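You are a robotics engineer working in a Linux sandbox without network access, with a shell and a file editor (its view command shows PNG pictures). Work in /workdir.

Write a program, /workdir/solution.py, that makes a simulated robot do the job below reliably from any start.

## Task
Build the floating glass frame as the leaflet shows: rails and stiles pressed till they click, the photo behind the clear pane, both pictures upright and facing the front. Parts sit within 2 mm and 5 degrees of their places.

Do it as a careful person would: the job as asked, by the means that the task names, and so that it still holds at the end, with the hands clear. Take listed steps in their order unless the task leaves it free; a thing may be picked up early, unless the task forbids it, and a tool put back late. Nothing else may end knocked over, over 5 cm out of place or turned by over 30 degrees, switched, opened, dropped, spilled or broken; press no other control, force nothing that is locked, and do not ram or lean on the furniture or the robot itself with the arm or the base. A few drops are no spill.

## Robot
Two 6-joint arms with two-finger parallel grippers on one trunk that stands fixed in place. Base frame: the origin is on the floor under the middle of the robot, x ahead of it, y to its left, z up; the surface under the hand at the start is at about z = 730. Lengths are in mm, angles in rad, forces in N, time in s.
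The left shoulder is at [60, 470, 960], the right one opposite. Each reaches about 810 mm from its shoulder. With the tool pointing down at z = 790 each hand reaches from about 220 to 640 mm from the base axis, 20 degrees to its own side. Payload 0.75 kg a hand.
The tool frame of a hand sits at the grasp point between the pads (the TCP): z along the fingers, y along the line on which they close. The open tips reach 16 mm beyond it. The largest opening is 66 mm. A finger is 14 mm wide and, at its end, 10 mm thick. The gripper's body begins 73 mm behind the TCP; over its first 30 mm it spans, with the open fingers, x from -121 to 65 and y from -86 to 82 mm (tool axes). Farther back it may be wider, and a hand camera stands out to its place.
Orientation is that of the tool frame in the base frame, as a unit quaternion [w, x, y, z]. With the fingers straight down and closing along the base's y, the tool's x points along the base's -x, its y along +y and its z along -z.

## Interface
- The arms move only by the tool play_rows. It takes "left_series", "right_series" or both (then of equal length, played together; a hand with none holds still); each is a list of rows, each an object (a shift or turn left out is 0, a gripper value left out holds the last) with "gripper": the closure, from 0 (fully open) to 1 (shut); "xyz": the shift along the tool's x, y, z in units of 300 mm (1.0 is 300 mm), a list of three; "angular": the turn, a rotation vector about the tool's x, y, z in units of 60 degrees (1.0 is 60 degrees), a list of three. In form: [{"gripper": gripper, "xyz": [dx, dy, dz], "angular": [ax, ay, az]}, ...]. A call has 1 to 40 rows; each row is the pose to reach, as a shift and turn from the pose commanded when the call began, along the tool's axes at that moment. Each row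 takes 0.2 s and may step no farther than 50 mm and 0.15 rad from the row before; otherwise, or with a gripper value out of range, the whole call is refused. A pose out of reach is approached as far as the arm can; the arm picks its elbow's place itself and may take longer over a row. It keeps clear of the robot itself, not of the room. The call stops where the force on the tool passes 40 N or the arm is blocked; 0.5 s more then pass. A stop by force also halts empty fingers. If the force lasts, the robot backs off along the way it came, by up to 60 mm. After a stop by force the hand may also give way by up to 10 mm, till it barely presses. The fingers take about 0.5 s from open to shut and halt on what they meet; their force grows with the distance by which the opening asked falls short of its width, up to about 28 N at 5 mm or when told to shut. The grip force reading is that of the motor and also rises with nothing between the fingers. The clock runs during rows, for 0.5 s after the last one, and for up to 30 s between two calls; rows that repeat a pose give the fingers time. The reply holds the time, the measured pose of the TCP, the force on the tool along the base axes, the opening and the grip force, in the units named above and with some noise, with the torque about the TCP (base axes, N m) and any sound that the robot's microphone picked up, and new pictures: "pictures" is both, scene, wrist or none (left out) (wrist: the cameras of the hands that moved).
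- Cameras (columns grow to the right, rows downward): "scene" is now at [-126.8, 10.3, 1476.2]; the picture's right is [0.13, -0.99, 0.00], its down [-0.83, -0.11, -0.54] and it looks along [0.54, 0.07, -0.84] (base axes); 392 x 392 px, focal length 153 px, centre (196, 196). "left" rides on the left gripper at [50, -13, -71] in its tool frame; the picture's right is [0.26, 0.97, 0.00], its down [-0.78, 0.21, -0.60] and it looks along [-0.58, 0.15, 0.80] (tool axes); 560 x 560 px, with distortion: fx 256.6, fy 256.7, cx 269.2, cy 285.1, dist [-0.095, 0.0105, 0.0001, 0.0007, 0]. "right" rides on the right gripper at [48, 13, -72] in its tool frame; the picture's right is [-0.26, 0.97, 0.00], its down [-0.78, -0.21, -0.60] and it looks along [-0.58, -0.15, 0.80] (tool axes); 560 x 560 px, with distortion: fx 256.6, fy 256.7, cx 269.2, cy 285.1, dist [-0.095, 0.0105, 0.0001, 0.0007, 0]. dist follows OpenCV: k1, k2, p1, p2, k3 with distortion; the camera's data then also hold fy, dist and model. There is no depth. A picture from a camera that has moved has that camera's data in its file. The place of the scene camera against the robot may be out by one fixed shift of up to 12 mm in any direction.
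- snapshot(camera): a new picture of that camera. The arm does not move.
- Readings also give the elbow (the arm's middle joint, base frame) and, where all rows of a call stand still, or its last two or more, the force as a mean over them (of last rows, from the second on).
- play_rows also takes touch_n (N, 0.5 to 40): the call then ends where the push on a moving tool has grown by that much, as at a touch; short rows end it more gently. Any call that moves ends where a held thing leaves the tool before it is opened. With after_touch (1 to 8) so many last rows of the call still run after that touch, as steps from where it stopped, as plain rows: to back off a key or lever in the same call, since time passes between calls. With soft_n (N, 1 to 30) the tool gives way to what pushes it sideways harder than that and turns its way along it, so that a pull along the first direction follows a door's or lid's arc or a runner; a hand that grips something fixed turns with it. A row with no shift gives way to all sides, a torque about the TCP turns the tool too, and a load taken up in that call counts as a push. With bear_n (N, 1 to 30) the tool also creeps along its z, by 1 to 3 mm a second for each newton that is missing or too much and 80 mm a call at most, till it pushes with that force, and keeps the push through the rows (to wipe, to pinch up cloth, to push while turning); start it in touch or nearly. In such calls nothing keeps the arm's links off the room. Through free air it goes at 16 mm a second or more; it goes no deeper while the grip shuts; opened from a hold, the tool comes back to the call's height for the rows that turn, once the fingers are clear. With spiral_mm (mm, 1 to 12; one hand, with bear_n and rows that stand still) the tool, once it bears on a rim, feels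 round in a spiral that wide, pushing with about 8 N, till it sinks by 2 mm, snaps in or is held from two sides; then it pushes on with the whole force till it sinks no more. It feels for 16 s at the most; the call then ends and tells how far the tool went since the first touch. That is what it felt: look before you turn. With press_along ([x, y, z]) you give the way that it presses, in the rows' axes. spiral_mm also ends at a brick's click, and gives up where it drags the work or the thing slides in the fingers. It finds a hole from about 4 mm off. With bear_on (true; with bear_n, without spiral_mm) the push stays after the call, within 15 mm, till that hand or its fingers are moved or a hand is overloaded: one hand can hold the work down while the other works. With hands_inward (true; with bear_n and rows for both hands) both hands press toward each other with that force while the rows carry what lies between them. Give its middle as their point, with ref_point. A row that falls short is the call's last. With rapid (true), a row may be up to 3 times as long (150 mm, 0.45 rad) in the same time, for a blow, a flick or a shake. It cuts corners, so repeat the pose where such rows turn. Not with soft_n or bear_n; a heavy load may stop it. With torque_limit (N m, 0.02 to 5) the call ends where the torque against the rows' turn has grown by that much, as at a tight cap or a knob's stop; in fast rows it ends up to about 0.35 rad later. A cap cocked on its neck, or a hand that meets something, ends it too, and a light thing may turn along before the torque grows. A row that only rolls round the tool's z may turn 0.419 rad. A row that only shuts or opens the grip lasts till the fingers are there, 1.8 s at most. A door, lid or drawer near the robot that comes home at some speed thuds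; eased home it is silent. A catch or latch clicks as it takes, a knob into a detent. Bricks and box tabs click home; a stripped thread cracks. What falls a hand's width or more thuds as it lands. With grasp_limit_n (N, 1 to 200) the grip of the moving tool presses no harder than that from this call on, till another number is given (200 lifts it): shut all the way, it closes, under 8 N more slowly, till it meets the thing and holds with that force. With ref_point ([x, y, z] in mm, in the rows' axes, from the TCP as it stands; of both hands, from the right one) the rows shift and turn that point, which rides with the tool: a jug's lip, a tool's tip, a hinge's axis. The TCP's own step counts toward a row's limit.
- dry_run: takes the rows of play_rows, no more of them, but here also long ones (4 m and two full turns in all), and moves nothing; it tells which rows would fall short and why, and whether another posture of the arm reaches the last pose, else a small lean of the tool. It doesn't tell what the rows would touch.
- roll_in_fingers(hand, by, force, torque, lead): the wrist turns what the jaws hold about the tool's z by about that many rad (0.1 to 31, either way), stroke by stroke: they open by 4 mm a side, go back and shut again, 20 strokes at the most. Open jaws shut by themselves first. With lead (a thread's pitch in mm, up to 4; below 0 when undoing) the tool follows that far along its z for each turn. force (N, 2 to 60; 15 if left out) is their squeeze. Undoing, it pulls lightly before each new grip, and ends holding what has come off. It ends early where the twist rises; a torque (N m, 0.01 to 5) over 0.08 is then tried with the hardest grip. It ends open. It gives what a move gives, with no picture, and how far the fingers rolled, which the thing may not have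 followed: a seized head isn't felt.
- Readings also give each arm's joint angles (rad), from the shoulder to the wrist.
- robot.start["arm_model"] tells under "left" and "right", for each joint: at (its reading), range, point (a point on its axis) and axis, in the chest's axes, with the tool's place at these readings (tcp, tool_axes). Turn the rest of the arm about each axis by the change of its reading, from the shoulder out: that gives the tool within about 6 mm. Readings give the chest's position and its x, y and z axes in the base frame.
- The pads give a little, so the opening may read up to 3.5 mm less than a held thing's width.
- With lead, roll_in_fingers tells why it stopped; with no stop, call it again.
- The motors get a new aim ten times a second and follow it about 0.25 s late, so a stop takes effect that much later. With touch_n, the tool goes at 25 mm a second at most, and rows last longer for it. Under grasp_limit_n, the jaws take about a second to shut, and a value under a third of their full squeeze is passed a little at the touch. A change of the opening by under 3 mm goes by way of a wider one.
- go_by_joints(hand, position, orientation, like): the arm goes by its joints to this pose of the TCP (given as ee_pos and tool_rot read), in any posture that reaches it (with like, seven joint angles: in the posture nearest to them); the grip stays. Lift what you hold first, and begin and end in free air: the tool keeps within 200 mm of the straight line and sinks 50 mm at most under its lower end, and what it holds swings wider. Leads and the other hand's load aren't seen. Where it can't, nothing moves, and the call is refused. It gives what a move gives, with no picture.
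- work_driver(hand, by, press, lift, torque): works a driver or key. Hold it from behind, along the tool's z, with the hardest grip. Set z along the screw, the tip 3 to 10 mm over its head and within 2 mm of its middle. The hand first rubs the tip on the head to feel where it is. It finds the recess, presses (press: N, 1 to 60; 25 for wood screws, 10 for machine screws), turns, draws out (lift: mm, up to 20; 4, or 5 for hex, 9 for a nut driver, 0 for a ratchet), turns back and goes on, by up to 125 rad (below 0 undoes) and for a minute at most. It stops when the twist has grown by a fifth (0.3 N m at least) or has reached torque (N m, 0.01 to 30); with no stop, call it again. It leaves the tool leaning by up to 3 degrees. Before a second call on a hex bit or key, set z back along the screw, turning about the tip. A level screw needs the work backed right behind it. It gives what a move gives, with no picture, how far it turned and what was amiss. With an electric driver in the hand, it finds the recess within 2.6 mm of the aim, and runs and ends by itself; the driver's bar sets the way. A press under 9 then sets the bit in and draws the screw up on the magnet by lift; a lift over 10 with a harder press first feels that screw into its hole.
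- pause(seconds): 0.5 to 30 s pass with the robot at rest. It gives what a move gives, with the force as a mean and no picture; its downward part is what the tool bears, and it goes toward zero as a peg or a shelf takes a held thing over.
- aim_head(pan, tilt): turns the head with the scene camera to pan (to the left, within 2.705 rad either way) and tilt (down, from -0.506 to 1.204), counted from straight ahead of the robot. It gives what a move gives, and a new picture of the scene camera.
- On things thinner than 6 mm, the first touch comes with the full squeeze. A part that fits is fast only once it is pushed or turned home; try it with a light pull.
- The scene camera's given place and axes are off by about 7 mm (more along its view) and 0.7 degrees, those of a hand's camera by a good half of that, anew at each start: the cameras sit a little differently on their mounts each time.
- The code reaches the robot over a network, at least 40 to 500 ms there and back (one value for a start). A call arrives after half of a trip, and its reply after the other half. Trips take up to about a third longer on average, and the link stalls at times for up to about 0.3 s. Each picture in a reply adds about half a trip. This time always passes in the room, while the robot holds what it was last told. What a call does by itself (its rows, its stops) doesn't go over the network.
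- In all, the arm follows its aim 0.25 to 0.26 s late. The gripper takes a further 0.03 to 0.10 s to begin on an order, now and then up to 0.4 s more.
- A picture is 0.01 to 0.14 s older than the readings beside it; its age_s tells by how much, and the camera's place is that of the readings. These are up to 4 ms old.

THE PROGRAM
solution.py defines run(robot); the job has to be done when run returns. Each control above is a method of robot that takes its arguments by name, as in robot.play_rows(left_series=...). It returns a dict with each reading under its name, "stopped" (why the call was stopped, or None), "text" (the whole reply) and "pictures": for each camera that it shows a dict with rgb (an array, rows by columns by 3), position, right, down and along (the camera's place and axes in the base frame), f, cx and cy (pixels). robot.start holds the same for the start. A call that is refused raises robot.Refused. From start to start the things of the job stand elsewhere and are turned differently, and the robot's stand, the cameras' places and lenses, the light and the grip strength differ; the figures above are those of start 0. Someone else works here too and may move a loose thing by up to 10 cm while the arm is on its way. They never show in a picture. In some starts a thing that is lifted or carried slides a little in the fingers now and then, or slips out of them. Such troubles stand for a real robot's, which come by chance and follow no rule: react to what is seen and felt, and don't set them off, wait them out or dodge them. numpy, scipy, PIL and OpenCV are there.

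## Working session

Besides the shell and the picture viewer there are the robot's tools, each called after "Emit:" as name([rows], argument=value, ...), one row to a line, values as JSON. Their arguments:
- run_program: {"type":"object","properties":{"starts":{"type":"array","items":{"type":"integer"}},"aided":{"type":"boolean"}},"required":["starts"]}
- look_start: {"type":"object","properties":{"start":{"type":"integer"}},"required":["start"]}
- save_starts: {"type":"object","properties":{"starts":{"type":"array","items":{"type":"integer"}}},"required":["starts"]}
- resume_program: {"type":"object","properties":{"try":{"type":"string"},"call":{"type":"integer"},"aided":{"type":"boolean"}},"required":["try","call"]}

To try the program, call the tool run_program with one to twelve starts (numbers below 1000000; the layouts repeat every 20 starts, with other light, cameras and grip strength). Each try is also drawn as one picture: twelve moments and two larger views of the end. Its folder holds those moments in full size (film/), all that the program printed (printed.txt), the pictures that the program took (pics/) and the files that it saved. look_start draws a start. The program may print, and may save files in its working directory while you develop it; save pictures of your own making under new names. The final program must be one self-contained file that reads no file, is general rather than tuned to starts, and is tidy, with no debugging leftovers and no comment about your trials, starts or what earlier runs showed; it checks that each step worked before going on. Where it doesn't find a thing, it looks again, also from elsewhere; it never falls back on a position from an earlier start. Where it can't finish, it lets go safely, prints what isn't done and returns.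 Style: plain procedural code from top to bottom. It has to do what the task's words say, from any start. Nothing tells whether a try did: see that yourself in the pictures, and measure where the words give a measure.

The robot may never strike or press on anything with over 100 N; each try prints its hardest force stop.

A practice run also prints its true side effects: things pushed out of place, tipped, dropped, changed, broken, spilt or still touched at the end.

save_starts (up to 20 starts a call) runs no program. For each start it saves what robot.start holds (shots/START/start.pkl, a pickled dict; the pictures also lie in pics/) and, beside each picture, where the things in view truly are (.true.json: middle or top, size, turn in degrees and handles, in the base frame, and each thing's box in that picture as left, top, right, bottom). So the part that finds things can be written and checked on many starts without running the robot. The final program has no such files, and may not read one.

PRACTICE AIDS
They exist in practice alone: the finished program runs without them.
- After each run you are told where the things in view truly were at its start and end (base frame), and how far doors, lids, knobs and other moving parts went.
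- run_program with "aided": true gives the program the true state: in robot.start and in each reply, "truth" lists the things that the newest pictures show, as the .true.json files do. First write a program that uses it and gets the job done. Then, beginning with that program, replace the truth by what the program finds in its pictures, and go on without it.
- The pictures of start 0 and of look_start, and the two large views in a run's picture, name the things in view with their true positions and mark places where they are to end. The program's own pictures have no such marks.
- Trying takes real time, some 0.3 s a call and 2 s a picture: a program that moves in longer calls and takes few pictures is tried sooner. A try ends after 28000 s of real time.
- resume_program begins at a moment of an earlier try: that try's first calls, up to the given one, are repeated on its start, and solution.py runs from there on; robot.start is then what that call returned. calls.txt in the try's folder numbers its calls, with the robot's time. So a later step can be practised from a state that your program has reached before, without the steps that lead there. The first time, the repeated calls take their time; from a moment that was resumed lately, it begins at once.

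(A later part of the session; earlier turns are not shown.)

```bash
cd /workdir && cat src/5see.py
```

```text
# ---------------------------------------------------------------- looking


def calibrate_camera(hand, picture):
    """Where the camera truly sits on the hand, from the two fingers in its picture."""
    fingers = [node(shift(y=side * ARM[hand]["opening"] / 2), form=finger_shape(side)) for side in (-1, 1)]
    s = -1 if hand == "left" else 1
    axes = {"right": [-s * .256, .967, 0], "down": [-.776, -s * .205, -.598], "along": [-.577, -s * .153, .802]}
    camera = node(camera_pose({"position": [48.4, s * 12.9, -72.1], **axes}), spread((5, 5, 7), .3))
    best_fit([make_view(picture, camera)], fingers, [camera], lambda c: c[:, 0].sum() > .75 * c[:, 1].sum(),
             (1, 1, 1, 1.3, 1.3, 1.6))
    ARM[hand]["camera"] = node(camera["T"], parent=ARM[hand]["tool"])
    ARM[hand]["view"] = make_view(picture, ARM[hand]["camera"])


def robot_nodes():
    """The robot, as things that hide others."""
    nodes = [node(np.eye(4), form=shape([(s, HAND) for s in surroundings()[:4]]))]
    for hand, arm in ARM.items():
        links = [apply(inv(tool(hand)), solid) for solid in arm_solids(hand, arm["q"])[:2]]
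        nodes.append(node(np.eye(4), None, arm["tool"],
                          shape([(s, HAND) for s in hand_solids(arm["opening"], 1.5) + links])))
    return nodes


def on_table(mm, degrees, T=np.eye(4)):
    """Covariance of the pose of a thing that may slide and turn on the table."""
    return spread((mm, mm, .01), (.002, .002, degrees), T)


def loosen(name, mm, degrees):
    """Allow for a thing having moved: anyhow in a hand, else on the table, along with what it stands in."""
    if holder(name):
        THING[name]["cov"] = THING[name]["cov"] + spread(mm, degrees)
    else:
        base = chain(THING[name])[0]
        base["cov"] = base["cov"] + on_table(mm, degrees, base["T"])


def lodge(thing, parent, home, mm, degrees):
    """Let a thing stand in a stand or a seat, which keeps it within some mm and degrees of a pose on its parent."""
    slack = spread(mm, degrees)
    thing.update(T=home, cov=slack, parent=parent, home=home, slack=slack)
    return thing


def in_stand(name, board):
    home = shift(*STANDS[name], 4) @ turn(Y, -1.2)
    return lodge(node(None, form=SHAPES[name]), board, home, (.7, 1, .3), (.1, .7, .3))


def age(name):
    """Trust a thing's pose a little less than after the last look; a lodged thing is drawn to its home."""
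    thing = THING[name]
    if holder(name) or thing["parent"] is None:
        loosen(name, *((.3, .3) if holder(name) else (.02, .01) if name == "plinth" else (.3, .15)))
    else:
        thing["T"] = thing["home"] @ from_twist(.8 * twist(inv(thing["home"]) @ thing["T"]))
        thing["cov"] = .64 * thing["cov"] + .36 * thing["slack"]


def shows(count, share=.45):
    """Whether enough of a thing's expected edge points were found, also of those that tell its place lengthwise."""
    return count[0] >= max(15, .5 * count[1]) and count[3] >= min(share * count[4] - 3, 20)


def merit(counts):
    return 3 * counts[:, 0].sum() - 2 * counts[:, 1].sum()


def snapshots(hands):
    for hand in hands:
        ARM[hand]["view"] = make_view(call("snapshot", camera=hand)["pictures"][hand], ARM[hand]["camera"])
    return [ARM[hand]["view"] for hand in hands]


def interpret(views, wanted=()):
    """Fit arms and things to the views. Returns, by name, the found and the expected edge points of each thing."""
    names = list(THING)
    before = {name: save([THING[name]]) for name in names}
    for name in names:
        age(name)
    priors = {hand: predict_tool(hand) for hand in HANDS}
    lodged = [name for name in names if THING[name]["parent"] and not holder(name) and name not in wanted]
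    free = [ARM[hand]["tool"] for hand in HANDS] + [THING[name] for name in names if name not in lodged]

    def good(counts):
        return shows(counts.sum(0)) and all(shows(counts[names.index(name)]) for name in wanted)

    counts = best_fit(views, list(THING.values()) + robot_nodes(), free, good, (1, 1.5, 2.5, 4),
                      [THING[name] for name in lodged])
    for name, count in zip(names, counts):
        near = min(apart(where(view["node"]), where(THING[name]))[0] for view in views) < 380
        if not (shows(count) and (near or name in [*wanted, "board"])):
            restore(before[name])
    for hand in HANDS:
        if shows(counts.sum(0)) and counts[:, 0].sum() > 60:
            learn_arm(hand, *priors[hand])
        take_reading(hand)
    return dict(zip(names, counts))


def look(hands, wanted=()):
    """Take new pictures with these hands. Returns whether they show the wanted things where they were expected."""
    counts = interpret(snapshots(hands), wanted)
    return all(shows(counts[name]) for name in wanted)


def likeliest(views, name, starts, cov):
    """Fit a thing from several starting poses. Returns the fitted pose that explains the views best."""
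    free = [THING[name]] + [ARM[hand]["tool"] for hand in HANDS]
    before, tries = save(free), []
    for T in starts:
        THING[name].update(T=T, cov=cov)
        tries.append((merit(fit(views, list(THING.values()) + robot_nodes(), free)), THING[name]["T"]))
        restore(before)
    return max(tries, key=lambda t: t[0])[1]


def dark_patches(view, hiding, region, size, patch, colour, count, least):
    """Poses of the rectangles of a given size that stand out darkest in a colour in a level region, best first."""
    cell = 4
    xs, ys = (np.arange(-s / 2, s / 2, cell) for s in size)
    grid = np.stack([*np.meshgrid(xs, ys, indexing="ij"), np.zeros((len(xs), len(ys)))], axis=2)
    points = apply(region, grid.reshape(-1, 3))
    pixels = project(view, apply(inv(where(view["node"])), points)).reshape(len(xs), len(ys), 2).astype(np.float32)
    light = cv2.remap(np.log(view["image"]) @ np.float32(colour), pixels, None, cv2.INTER_LINEAR)
    seen = in_sight(view, hiding, points).reshape(light.shape)
    if seen.sum() < 100:
        return []
    light[~seen] = np.median(light[seen])
    half = int(np.hypot(*patch) / 2 + 24) // cell
    offsets = np.stack(np.mgrid[-half:half + 1, -half:half + 1], axis=2) * cell
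    yaws, scores = np.arange(-90, 90, 5), []
    for yaw in yaws:
        local = offsets @ turn(Z, yaw)[:2, :2]
        beyond = (np.abs(local) - np.divide(patch, 2)).max(2)
        rim = (beyond > 6) & (beyond < 22)
        inside, *sides = (cv2.filter2D(light, -1, (m / m.sum()).astype(np.float32))
                          for m in (beyond < 0, rim & (local[..., 0] > 0), rim & (local[..., 0] < 0)))
        scores.append((np.min(sides, axis=0) + np.mean(sides, axis=0)) / 2 - inside)
    best, turned = np.max(scores, axis=0), np.argmax(scores, axis=0)
    found = []
    while len(found) < count and best.max() > least:
        at = np.unravel_index(best.argmax(), best.shape)
        T = pose(grid[at]) @ turn(Z, yaws[turned[at]])
        found.append(region @ T)
        best[(np.abs(apply(inv(T), grid)[..., :2]) < np.multiply(patch, .8) + 6).all(2)] = 0
    return found


def find_kit(view):
    """Find the plinth and the board with its stands in a view of the scene camera."""
    hiding, top, tries = robot_nodes(), BOARD_TOP + PLINTH_HEIGHT, []
    for T in dark_patches(view, hiding, shift(520, 0, top), (640, 1000), (110, 220), (-1, 2.5, -1), 3, .1) * 2:
        kit = {"plinth": node(T, spread((8, 8, 6), (.3, .3, 3)), form=SHAPES["plinth"])}
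        kit["board"] = node(shift(-50, 0, -PLINTH_HEIGHT), spread((15, 15, .1), (0, 0, 1.5)), kit["plinth"],
                            SHAPES["board"])
        kit.update({name: in_stand(name, kit["board"]) for name in STANDS})
        counts = fit([view], list(kit.values()) + hiding, [kit["plinth"], kit["board"]])
        tries.append((merit(counts), shows(counts[0]), kit))
    _, found, kit = max(tries, key=lambda t: t[0], default=(0, False, None))
    if found:
        kit["plinth"].update(T=levelled(kit["plinth"]["T"], shift(z=top)), cov=on_table(.05, .02))
        kit["board"].update(T=levelled(where(kit["board"]), shift(z=BOARD_TOP)), parent=None, cov=on_table(6, 1))
        THING.update(kit)
    return found


def black_patches(view):
    """Where a view shows what may be rails or stiles lying on the board, other than those that are known."""
    region, hiding = where(THING["board"]) @ shift(z=14), list(THING.values()) + robot_nodes()
    known = body([s for name in THING if name != "board" for s in bulk(name)] + bulk("board")[1:])[0]
    return [T for T in dark_patches(view, hiding, region, (360, 810), (30, 134), (1, .5, -.5), 6, .45)
            if distance(T[None, :3, 3], known) > 20]


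def end_misfit(view, stile, others):
    """How badly the colours around a stile's two ends agree with a drawing of its tenon and dowel (a logarithm)."""
    camera, misfit = where(view["node"]), 0
    grid = np.mgrid[-16:17, -16:17].reshape(2, -1).T
    for end in apply(where(stile), [[0, 0, -3], [0, 0, STILE_LENGTH + 3]]):
        points = end + grid @ camera[:3, :2].T
        pixels = project(view, apply(inv(camera), points)).astype(np.float32)
        _, material, normal, _ = cast([stile] + others, camera[:3, 3], unit(points - camera[:3, 3]))
        pale, black = material == PALE, np.isin(material, (BLACK, HOLLOW))
        drawing = np.c_[pale, black, pale * normal[:, 2], black * normal[:, 2]].reshape(33, 33, 4)
        terms = np.c_[cv2.GaussianBlur(drawing, (0, 0), 1).reshape(-1, 4), grid, np.ones(len(grid))]
        used, errors = in_picture(view, pixels) & (pale | black | (material == BOARD)), []
        for nudge in itertools.product((-1, -.5, 0, .5, 1), repeat=2):
            colour = np.log(cv2.remap(view["image"], pixels[None] + np.float32(nudge), None, cv2.INTER_LINEAR)[0, used])
            hue = colour - .9 * colour.mean(1, keepdims=True)
            errors.append(np.sum((terms[used] @ np.linalg.lstsq(terms[used], hue, rcond=None)[0] - hue) ** 2))
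        misfit += np.log(min(errors) / (used.sum() + 1) + 1e-6)
    return misfit


def right_way_round(view, stile):
    """How much better a view agrees with a stile as it is thought to lie than with its ends exchanged."""
    others = [thing for thing in THING.values() if thing is not stile] + robot_nodes()
    return end_misfit(view, node(where(stile) @ END_FOR_END, form=STILE), others) - end_misfit(view, stile, others)


def lay(view, others, patch, form, lie=np.eye(4)):
    """A black part fitted to a patch on the board, starting from several turns, and the counts of its edge points."""
    tries = []
    for yaw in (0, -6, 6, 0):
        T = patch @ shift(z=-14) @ turn(Z, yaw) @ lie
        part = node(T, spread((6, 6, .4), (.3, .3, 3), T), form=form)
        count = fit([view], [part] + others, [part])[0] + 1e-3
        tries.append((merit(count[None]), node(levelled(part["T"], T), on_table(1, .5, part["T"]), form=form), count))
        if count[0] > .9 * count[1]:
            break
    return max(tries, key=lambda t: t[0])[1:]


def identify(view, patch):
    """Which of the unknown black parts lies at a patch: its name and node, or None where the view leaves a doubt."""
    others = list(THING.values()) + robot_nodes()
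    if in_sight(view, others, apply(patch, box(-10, 10, -74, 74, 0, 10))).sum() < 7:
        return None
    if "bottom rail" not in THING:
        rail, (found, _, possible, _, _) = lay(view, others, patch, SHAPES["bottom rail"])
        if found > max(80, .8 * possible):
            return "bottom rail", rail
        if found > .65 * possible and all(name in THING for name in STILES):
            return None
    for name in [name for name in STILES if name not in THING][:1]:
        for lie, enough in zip(STILE_LIES, (.15, .15, .22, .22)):
            stile, (found, expected, *_) = lay(view, others, patch, STILE, lie)
            if found > .88 * expected and right_way_round(view, stile) > enough:
                return name, stile
    if "top rail" not in THING and all(name in THING for name in STILES):    # it has no marks of its own
        rail, (found, expected, *_) = lay(view, others, patch, SHAPES["top rail"])
        if found > max(50, .8 * expected):
            return "top rail", rail
    return None


def view_from(hand, T):
    """The view that the hand's camera would have with the tool at T, and the hand that would be in it."""
    base = node(T, spread(2, .7))
    return ({**ARM[hand]["view"], "node": node(ARM[hand]["camera"]["T"], parent=base)},
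            node(np.eye(4), None, base, ARM[hand]["open hand"]))


def go_and_face(hand, spot, distances, worth, extra=()):
    """Take an empty hand to where its camera gets the view of a spot that is worth the most."""
    if ARM[hand]["opening"] < 60:
        set_grip(hand, 66)
    mover, world = body(carried(hand)), obstacles(hand, extra=extra)
    candidates = []
    for _ in range(4000):
        T = pose(spot) @ aim(RNG.uniform(-180, 180), RNG.uniform(0, 85), RNG.uniform(-180, 180))
        candidates.append(posture(hand, T @ shift(RNG.uniform(-10, 60), 0, -RNG.uniform(*distances))))
    candidates = [q for q in candidates if q is not None]
    candidates.sort(key=lambda q: way_length(q, ARM[hand]["q"]) * RNG.uniform(.3, 1))
    free = list(itertools.islice((q for q in candidates if clearance(hand, q, mover, world) > 30), 70))
    if not free:
        raise Trouble(f"the {hand} hand finds no place to look from")
    scores = [worth(*view_from(hand, frames(ARM[hand]["geometry"], q)[-1])) - way_length(q, ARM[hand]["q"]) / 5000
              for q in free]
    travel(hand, free[int(np.argmax(scores))])


def overlook(hand, patch):
    """Go to where the hand's camera shows a patch of the board whole, with what lies around it and the plinth."""
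    spot = patch[:3, 3]
    whole = apply(patch, RNG.uniform(-1, 1, (80, 3)) * [28, 95, 14])
    area = spot + RNG.uniform(-1, 1, (80, 3)) * [100, 130, 0]
    anchor = apply(where(THING["plinth"]), SHAPES["plinth"]["points"][::12] * [1, 1, 0])
    hiding = list(THING.values()) + robot_nodes()[2 - HANDS.index(hand):][:1]

    def worth(view, own_hand):
        steep = -unit(spot - where(view["node"])[:3, 3])[2]
        shares = [in_sight(view, hiding + [own_hand], points).mean() for points in (whole, area, anchor)]
        return np.dot(shares, [3, 1, .4]) + steep

    go_and_face(hand, spot, (170, 260), worth)


def search_board(hints=()):
    """Find the rails and stiles that are not known, looking closely at one dark patch after the other."""
    hands = [hand for hand in HANDS if not held(hand)]
    hints = [*hints, *black_patches(scene_view())]
    for attempt in range(14):
        if all(name in THING for name in RAILS + STILES):
            return
        board = where(THING["board"])
        hint = hints.pop(0) if hints else board @ shift(RNG.uniform(-110, 20), (250, -250, 0)[attempt % 3], 14)
        hand = min(hands, key=lambda h: apart(SHOULDERS[h], hint)[0])
        overlook(hand, hint)
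        view, = snapshots([hand])
        interpret([view])
        patches = black_patches(view)
        for patch in patches + patches[::-1]:
            hints = [T for T in hints if apart(T, patch)[0] > 35]
            if any(apart(patch, pose(bulk(name)[0].mean(0)))[0] < 30 for name in THING):
                continue
            part = apart(where(view["node"]), patch)[0] < 400 and identify(view, patch)
            if part:
                THING.update([part])
            else:
                hints.append(patch)
    raise Trouble("not all rails and stiles are to be found")


def scene_view():
    picture = call("snapshot", camera="scene")["pictures"]["scene"]
    return make_view(picture, node(camera_pose(picture)))


def find_plinth():
    """Find the plinth again, with what stands on it, by fitting it to the scene camera's picture from many places."""
    view, plinth, tries = scene_view(), THING["plinth"], []
    things, last = [thing for thing in THING.values() if chain(thing)[0] is plinth], plinth["T"]
    hiding = [THING[name] for name in STANDS if chain(THING[name])[0] is not plinth] + robot_nodes()
    for x, y in itertools.product(range(-100, 101, 25), repeat=2):
        if np.hypot(x, y) < 115:
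            plinth.update(T=shift(x, y) @ last, cov=spread((9, 9, 6), (.3, .3, 4)))
            counts = fit([view], things + hiding, [plinth])
            tries.append((merit(counts[:len(things)]), levelled(plinth["T"], last)))
    plinth.update(T=max(tries, key=lambda t: t[0])[1], cov=on_table(4, 1.5))


def get_bearings(robot):
    """Calibrate the cameras and find every part."""
    ROBOT.update(robot=robot, clicks=0, setbacks=0)
    THING.clear()
    for hand in HANDS:
        ARM[hand] = {"errors": np.zeros(30), "doubt": np.diag(ARM_DOUBT ** 2), "tool": node(np.eye(4)),
                     "side": np.zeros(6), "open hand": shape([(s, HAND) for s in hand_solids(66, 1.5)])}
    note_readings(robot.start)
    for hand in HANDS:
        ARM[hand]["command"] = ARM[hand]["read"] + lead(hand, ARM[hand]["read"], np.zeros(6))
        calibrate_camera(hand, robot.start["pictures"][hand])
    view = make_view(robot.start["pictures"]["scene"], node(camera_pose(robot.start["pictures"]["scene"])))
    for pan, tilt in ((0, 1), (.3, .85), (-.3, .85), (0, .7)):
        if find_kit(view):
            return search_board()
        for hand in HANDS:
            travel(hand, RESTING[hand])
        call("aim_head", pan=pan, tilt=tilt)
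        view = scene_view()
    raise Trouble("the plinth is not to be seen")
```

```bash
cd /workdir && cat src/6act.py
```

```text
# ---------------------------------------------------------------- how the parts go in

SUPPORTS = {**dict.fromkeys(STILES, ("bottom rail",)), **dict.fromkeys((*PANES, "top rail"), STILES)}
# How far above its place a part first meets its seat, and where the fingers must let go of it.
ENTRY = {"bottom rail": POCKET_DEPTH, "top rail": DOWEL_LENGTH, "backdrop": SLOT_DEPTH,
         **dict.fromkeys(STILES, TENON_LENGTH), **dict.fromkeys(PANES, STILE_LENGTH + GROOVE_DEPTH)}
RELEASE = {"clear pane": 30}
# How far a part in its seat may be from its place, along and about the axes.
PLAY = {**dict.fromkeys(RAILS + STILES, ((.2, .2, .4), (.08, .08, .3))),
        **dict.fromkeys(PANES, ((.8, .4, .4), (.2, .6, .3))), "backdrop": ((.4, .8, .4), (.2, .6, .3))}
# A corner of the end with which a part enters its seat; of the top rail, the rear rim of a dowel hole.
FOOT = {"bottom rail": (14, 66, 0), **dict.fromkeys(STILES, (7.8, 3.8, -TENON_LENGTH)),
        **dict.fromkeys(PANES, (1.5, 52.5, 0)), "top rail": (-3, 57, 0), "backdrop": (2.5, 90, 0)}
# A part enters with one corner first. That corner is set in from the seat's walls along x and y (mm) while the part
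# leans toward it (degrees). It dips so far (mm) before pushes along x, along y and down (N) slide it to the walls.
# The top rail leans the other way, so that the rims of its holes catch on the dowels as it slides over them.
TACTICS = {
    "bottom rail": {"inset": (3, 4), "lean": (5, 1.2), "dip": 2, "push": (2.5, 2.5, 2)},
    **dict.fromkeys(STILES, {"inset": (2.5, 2), "lean": (6, 9), "dip": 1, "push": (2.2, 2, 2)}),
    "photo pane": {"inset": (1.75, 2.5), "lean": (0, 8), "dip": 5, "push": (0, 1.2, 0)},
    "clear pane": {"inset": (8, 9), "lean": (0, 11), "dip": 5, "push": (.8, 1.2, 0)},
    "top rail": {"inset": (2, 0), "lean": (-10, 0), "dip": -.5, "push": (2, 0, 2)},
    "backdrop": {"inset": (0, 4), "lean": (0, 4), "dip": 5, "push": (0, 1.5, 0)},
}
LAST_LEAN = .18    # the share of the lean that is left when all corners are in


def leading_corner(hand, name):
    """The signs along x and y of the corner that goes in first. An arm draws a part more gently than it pushes."""
    return np.array([1 if name in PANES else -1, 1 if hand == "left" else -1])


def over(hand, name, goal, height, inset=0.0, lean=0.0):
    """A part's pose with its leading corner over a goal on the plinth, with shares of the inset and of the lean."""
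    corner, tactics = leading_corner(hand, name), TACTICS[name]
    pivot = pose(goal[:3, 3] + np.multiply(FOOT[name], [*corner, 1]))
    about_y, about_x = lean * corner * tactics["lean"] * [1, -1]
    leaning = pivot @ turn(Y, about_y) @ turn(X, about_x) @ inv(pivot)
    return where(THING["plinth"]) @ shift(*-corner * tactics["inset"] * inset, height) @ leaning @ goal


# ---------------------------------------------------------------- choosing grips

PAD = shift(4, 0, 10)    # where the fingers touch, in the tool's frame
SPARE = 18               # how much wider than a part the fingers open around it


def grips(name):
    """The ways to hold a part: what speaks against each, the tool's pose in the part's frame, and the width held."""
    if name in STILES:
        ways = [(abs(z - 28) / 12 + abs(tilt - 60) / 30, shift(z=z) @ aim(azimuth, tilt), 28 if azimuth % 180 else 18)
                for z in (24, 34, 50, 70, 100) for tilt in (55, 65, 75, 90) for azimuth in (0, 90, 180, 270)]
    elif name in RAILS:
        ways = [(abs(y) / 12 + tilt / 40, shift(0, y, 10 if name == "top rail" else 17) @ aim(azimuth, tilt), 28)
                for y in (0, -10, 10, -25, 25, -42, 42, -55, 55) for tilt in (0, 8, 15, 22, 30, 40, 48)
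                for azimuth in (90, -90)]
    else:
        thick, half, top = SHAPES[name]["bulk"][0][7] * [2, 1, 1]
        ways = [(abs(y) / 25 + tilt / 60, shift(0, y, top - 12) @ aim(azimuth, tilt), thick)
                for y in np.linspace(-1, 1, 7) * min(.75 * half, 48) for tilt in (0, 20, 35, 48, 60, 72)
                for azimuth in (90, -90)]
    return [(cost, G @ turn(Z, roll) @ inv(PAD), width) for cost, G, width in ways for roll in (0, 180)]


def scene_with(name, T, extra=()):
    """The obstacles for a hand at a part that stands at T."""
    return body(surroundings([name]) + bulk(name, T) + list(extra))


def seat_scene(name):
    """The obstacles for a hand that fits a part."""
    return body(surroundings(PANES if name in PANES else [name]))


@functools.lru_cache(maxsize=None)
def hand_bodies(opening):
    solids = hand_solids(opening)
    return body(solids[:6]), body(solids[6:])


def awkwardness(hand, poses, width, world, strict=True):
    """What speaks against taking a hand with open fingers through some tool poses; inf if it cannot be."""
    postures = []
    for T in poses:
        postures.append(posture(hand, T, 0 if strict else .1))
        if postures[-1] is None:
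            return np.inf
    fingers, palm = hand_bodies(round(width + SPARE))
    room = min(min(4 * clearance(hand, q, fingers, world), clearance(hand, q, palm, world)) for q in postures[1:])
    margins = np.minimum(postures - LOWEST, HIGHEST - postures).min(0)
    strain = np.maximum([.15, .15, .35, .15, .25, .15] - margins, 0).max()
    return np.inf if room < (5 if strict else -3) else max(20 - room, 0) / 8 + 7 * strain


def taking(hand, grip, T, world):
    """The awkwardness of taking or leaving a part at T."""
    _, G, width = grip
    return awkwardness(hand, [shift(z=35) @ T @ G, T @ G, T @ G @ shift(z=-35)], width, world)


def fitting(hand, name, grip, world, strict=True):
    """The awkwardness of fitting a part with a grip, and the goal on the plinth that suits the grip best."""
    (_, G, width), options = grip, []
    for goal in [PLACES[name], PLACES[name] @ turn(Z, 180)][:1 if name in ("photo pane", "backdrop") else 2]:
        entering, leaving = over(hand, name, goal, ENTRY[name], 1, 1), over(hand, name, goal, RELEASE.get(name, 0))
        upright = over(hand, name, goal, ENTRY[name] - 6)
        poses = [shift(z=24) @ entering @ G, entering @ G, upright @ G, leaving @ G, leaving @ G @ shift(z=-35)]
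        options.append((awkwardness(hand, poses, width, world, strict), goal))
    return min(options, key=lambda option: option[0])


def plan(name):
    """The hand and the grip to take a part with, and where to bring it for another grip if that is needed.

    After setbacks, chance has a say, so that another grip gets its turn."""
    giver, T = holder(name), where(THING[name])
    ways = [(hand, grip) for hand in HANDS for grip in grips(name)]
    here, there = scene_with(name, T, arm_solids(giver, ARM[giver]["q"]) if giver else ()), seat_scene(name)
    own = np.array([grip[0] for _, grip in ways]) + RNG.uniform(0, .7 * ROBOT["setbacks"], len(ways))
    to_take = np.array([np.inf if hand == giver else taking(hand, grip, T, here) for hand, grip in ways])
    to_fit = own + [fitting(hand, name, grip, there)[0] for hand, grip in ways]
    best = int(np.argmin(to_take + to_fit))
    options = [(to_take[best] + to_fit[best], *ways[best], None)]
    if options[0][0] > to_fit.min() + 3 and not (giver and name in STANDS):
        first, second = ([(costs[k], *ways[k]) for k in np.argsort(costs) if costs[k] < np.inf]
                         for costs in (to_take + .5 * own, to_fit))
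        spots = meeting_spots(name) if name in STANDS else free_spots(name)
        options += [detour(name, stop, first if giver else first[:12], second[:20])
                    for stop in itertools.islice(spots, 240 if giver else 120)]
        if name in STILES and not giver and min(option[0] for option in options) == np.inf:
            options += ways_to_roll(name, first, ways)
    cost, hand, grip, stop = min(options, key=lambda option: option[0])
    if cost == np.inf:
        raise Trouble(f"no grip on the {name} leads to its place")
    return hand, grip, stop


def aloft(stop):
    return stop[2, 3] > BOARD_TOP + 50


def detour(name, stop, first, second):
    """The best of the first ways to bring a part to a stop, at which one of the second ways takes it over."""
    world = scene_with(name, stop)
    leaving, hand, grip = min(((cost + taking(hand, grip, stop, world), hand, grip) for cost, hand, grip in first),
                              key=lambda way: way[0], default=(np.inf, None, None))
    if leaving == np.inf:
        return np.inf, hand, grip, stop
    if aloft(stop):
        world = scene_with(name, stop, arm_solids(hand, posture(hand, stop @ grip[1])))
    retaking = min((cost + taking(taker, new_grip, stop, world) for cost, taker, new_grip in second
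                    if taker != hand or not aloft(stop)), default=np.inf)
    return 2 + .3 * leaving + retaking, hand, grip, stop


def ways_to_roll(name, first, ways):
    """Ways to pass a stile that lies on a wide face to the other hand, which can lay it on a narrow one."""
    at_top = [(cost, hand, grip) for cost, hand, grip in first if (grip[1] @ PAD)[2, 3] > 90]
    at_foot = [(0, hand, (cost, G, width)) for hand, (cost, G, width) in ways
               if (G @ PAD)[2, 3] < 40 and abs(G[0, 2]) > .99]
    return [detour(name, stop, [way], at_foot) for stop, way in zip(meeting_spots(name), itertools.cycle(at_top))]


def free_spots(name):
    """Random poses in which a part would lie free on the board: as it lies now, or a held stile on a narrow face."""
    board = where(THING["board"])
    others = body([s for other in THING if other not in (name, "board") for s in bulk(other)] + bulk("board")[1:])[0]
    for _ in range(3000):
        T = shift(z=BOARD_TOP) @ STILE_LIES[0] @ turn(Z, RNG.choice([0, 180])) if holder(name) else where(THING[name])
        spot = apply(board, [RNG.uniform(-150, 50), RNG.uniform(-330, 330), 0]) * [1, 1, 0]
        stop = pose(spot) @ turn(Z, RNG.uniform(-180, 180)) @ pose(-bulk(name, T)[0].mean(0) * [1, 1, 0]) @ T
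        points = body(bulk(name, stop))[1]
        if (np.abs(apply(inv(board), points)[:, :2]) < [172, 390]).all() and distance(points, others) > 20:
            yield stop


def meeting_spots(name):
    """Random poses in free air in which a part may pass from one hand to the other; a pane stays upright."""
    others = body(surroundings([name]))[0]
    for _ in range(1000):
        turned = turn(Z, RNG.uniform(-15, 15)) if name in STANDS else pose(R=Rotation.random(1, RNG)[0].as_matrix())
        stop = shift(*RNG.uniform([300, -100, 800], [520, 100, 1000])) @ turned
        if distance(body(bulk(name, stop))[1], others) > 50:
            yield stop


# ---------------------------------------------------------------- taking and leaving parts


def tool_for(name, T):
    """The tool's pose that puts a held part at T."""
    return T @ inv(THING[name]["T"])


def reachable(hand, T):
    q = posture(hand, T, .1)
    if q is None:
        raise Trouble(f"the {hand} arm does not reach")
    return q


def take_hold(hand, name, G, width):
    """Close the fingers on a part, with the tool at G in the part's frame."""
    thing, eyes = THING[name], HANDS if holder(name) else [hand]
    set_grip(hand, width + SPARE)
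    postures = [reachable(hand, where(thing) @ G @ shift(z=-back)) for back in (35, 0)]
    make_way(hand, postures)
    travel(hand, postures[0])
    loosen(name, 2, .5)
    if not shows(interpret(snapshots(eyes), [name])[name], .45 if name in STANDS else .6):
        raise Missing(name, "is not where it was")
    if name in STILES and thing["parent"] is None and right_way_round(ARM[hand]["view"], thing) < -.12:
        thing["T"] = thing["T"] @ END_FOR_END
        raise Trouble(f"the {name} lies the other way round")
    settle(hand, where(thing) @ G @ shift(z=-25), (4, 2, 4), 2)
    glide(hand, where(thing) @ G, 7)
    if look(eyes, [name]) or name in STANDS:    # a pane hardly shows edge on
        settle(hand, where(thing) @ G, (2, 1.2, 1.5))
        set_grip(hand, 0)
    if abs(ARM[hand]["opening"] + .8 - width) > min(3, width / 2):
        draw_back(hand, width + SPARE)
        raise Missing(name, "is not between the fingers")
    ARM[hand]["width"] = ARM[hand]["opening"]
    thing.update(T=inv(tool(hand)) @ where(thing), parent=ARM[hand]["tool"], cov=spread(1.5, 2), grip=(G, width))


def pick(name, hand, grip, stop):
    """Take a part from where it lies or stands, or from the other hand, and lift it clear."""
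    (_, G, width), thing, giver = grip, THING[name], holder(name)
    take_hold(hand, name, G, width)
    thing["stop"] = stop
    if giver:
        thing["origin"] = thing["origin"] if stop is None else stop
        draw_back(giver, ARM[giver]["width"] + SPARE)
    else:
        thing["origin"] = where(thing)
        glide(hand, shift(z=35) @ tool(hand), 7)
    look_at_held(HANDS if giver else [hand], name)


def look_at_held(hands, name):
    """Find a held part in new pictures, even if it has slid or swung in the fingers. Returns the counts of the fit."""
    thing, views = THING[name], snapshots(hands)
    counts = interpret(views, [name])
    found, expected = counts[name][:2] if shows(counts[name]) else (0, 1)
    if found < (.5 if name in PANES else .62) * expected:
        before = save([thing])
        swings = [PAD @ turn(Y, degrees) @ inv(PAD) @ thing["T"] for degrees in range(-54, 55, 9)]
        thing.update(T=likeliest(views, name, swings, spread((5, 1, 5), (1.5, 4, 1.5), thing["T"])), cov=spread(2, 2))
        swung = interpret(views, [name])
        if shows(swung[name]) and swung[name][0] > 1.25 * max(found, .5 * swung[name][1]):
            return swung
        restore(before)
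    return counts


def draw_back(hand, opening):
    """Open the fingers and draw them back from a part, till they could shut or open wide without touching it."""
    set_grip(hand, opening)
    start, world = tool(hand), obstacles(hand)
    for back in range(35, 120, 20):
        if back > 35 and posture(hand, start @ shift(z=-back), .1) is None:
            return
        glide(hand, start @ shift(z=-back), 8)
        if min(clearance(hand, ARM[hand]["q"], hand_bodies(width)[0], world) for width in (0, 33, 66)) > 6:
            return


def put_down(hand, name, stop):
    """Set a part down on the board or into its stand."""
    postures = [reachable(hand, tool_for(name, shift(z=height) @ stop)) for height in (35, 0)]
    make_way(hand, postures)
    travel(hand, postures[0])
    look_at_held([hand], name)
    clear = 23 if name in STANDS else 4
    glide(hand, tool_for(name, shift(z=clear + 3) @ stop), 8)
    settle(hand, tool_for(name, shift(z=clear) @ stop), (2, .6, 2) if name in STANDS else 2.5)
    glide(hand, tool_for(name, shift(z=-1) @ stop), 2, touching=True)
    lying = node(stop, on_table(4, 2, stop), form=SHAPES[name])
    THING[name] = in_stand(name, THING["board"]) if name in STANDS else lying
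    draw_back(hand, ARM[hand]["opening"] + SPARE)
    look([hand], [name])


def fetch(name):
    """Get a part into a hand, in a grip that suits its place. Returns the hand."""
    for _ in range(6):
        hand = holder(name)
        if hand and THING[name]["stop"] is None:
            return hand
        if hand and aloft(THING[name]["stop"]):
            travel(hand, reachable(hand, tool_for(name, THING[name]["stop"])))
        elif hand:
            put_down(hand, name, THING[name]["stop"])
        pick(name, *plan(name))
    raise Trouble(f"the {name} does not get into a suitable grip")
```

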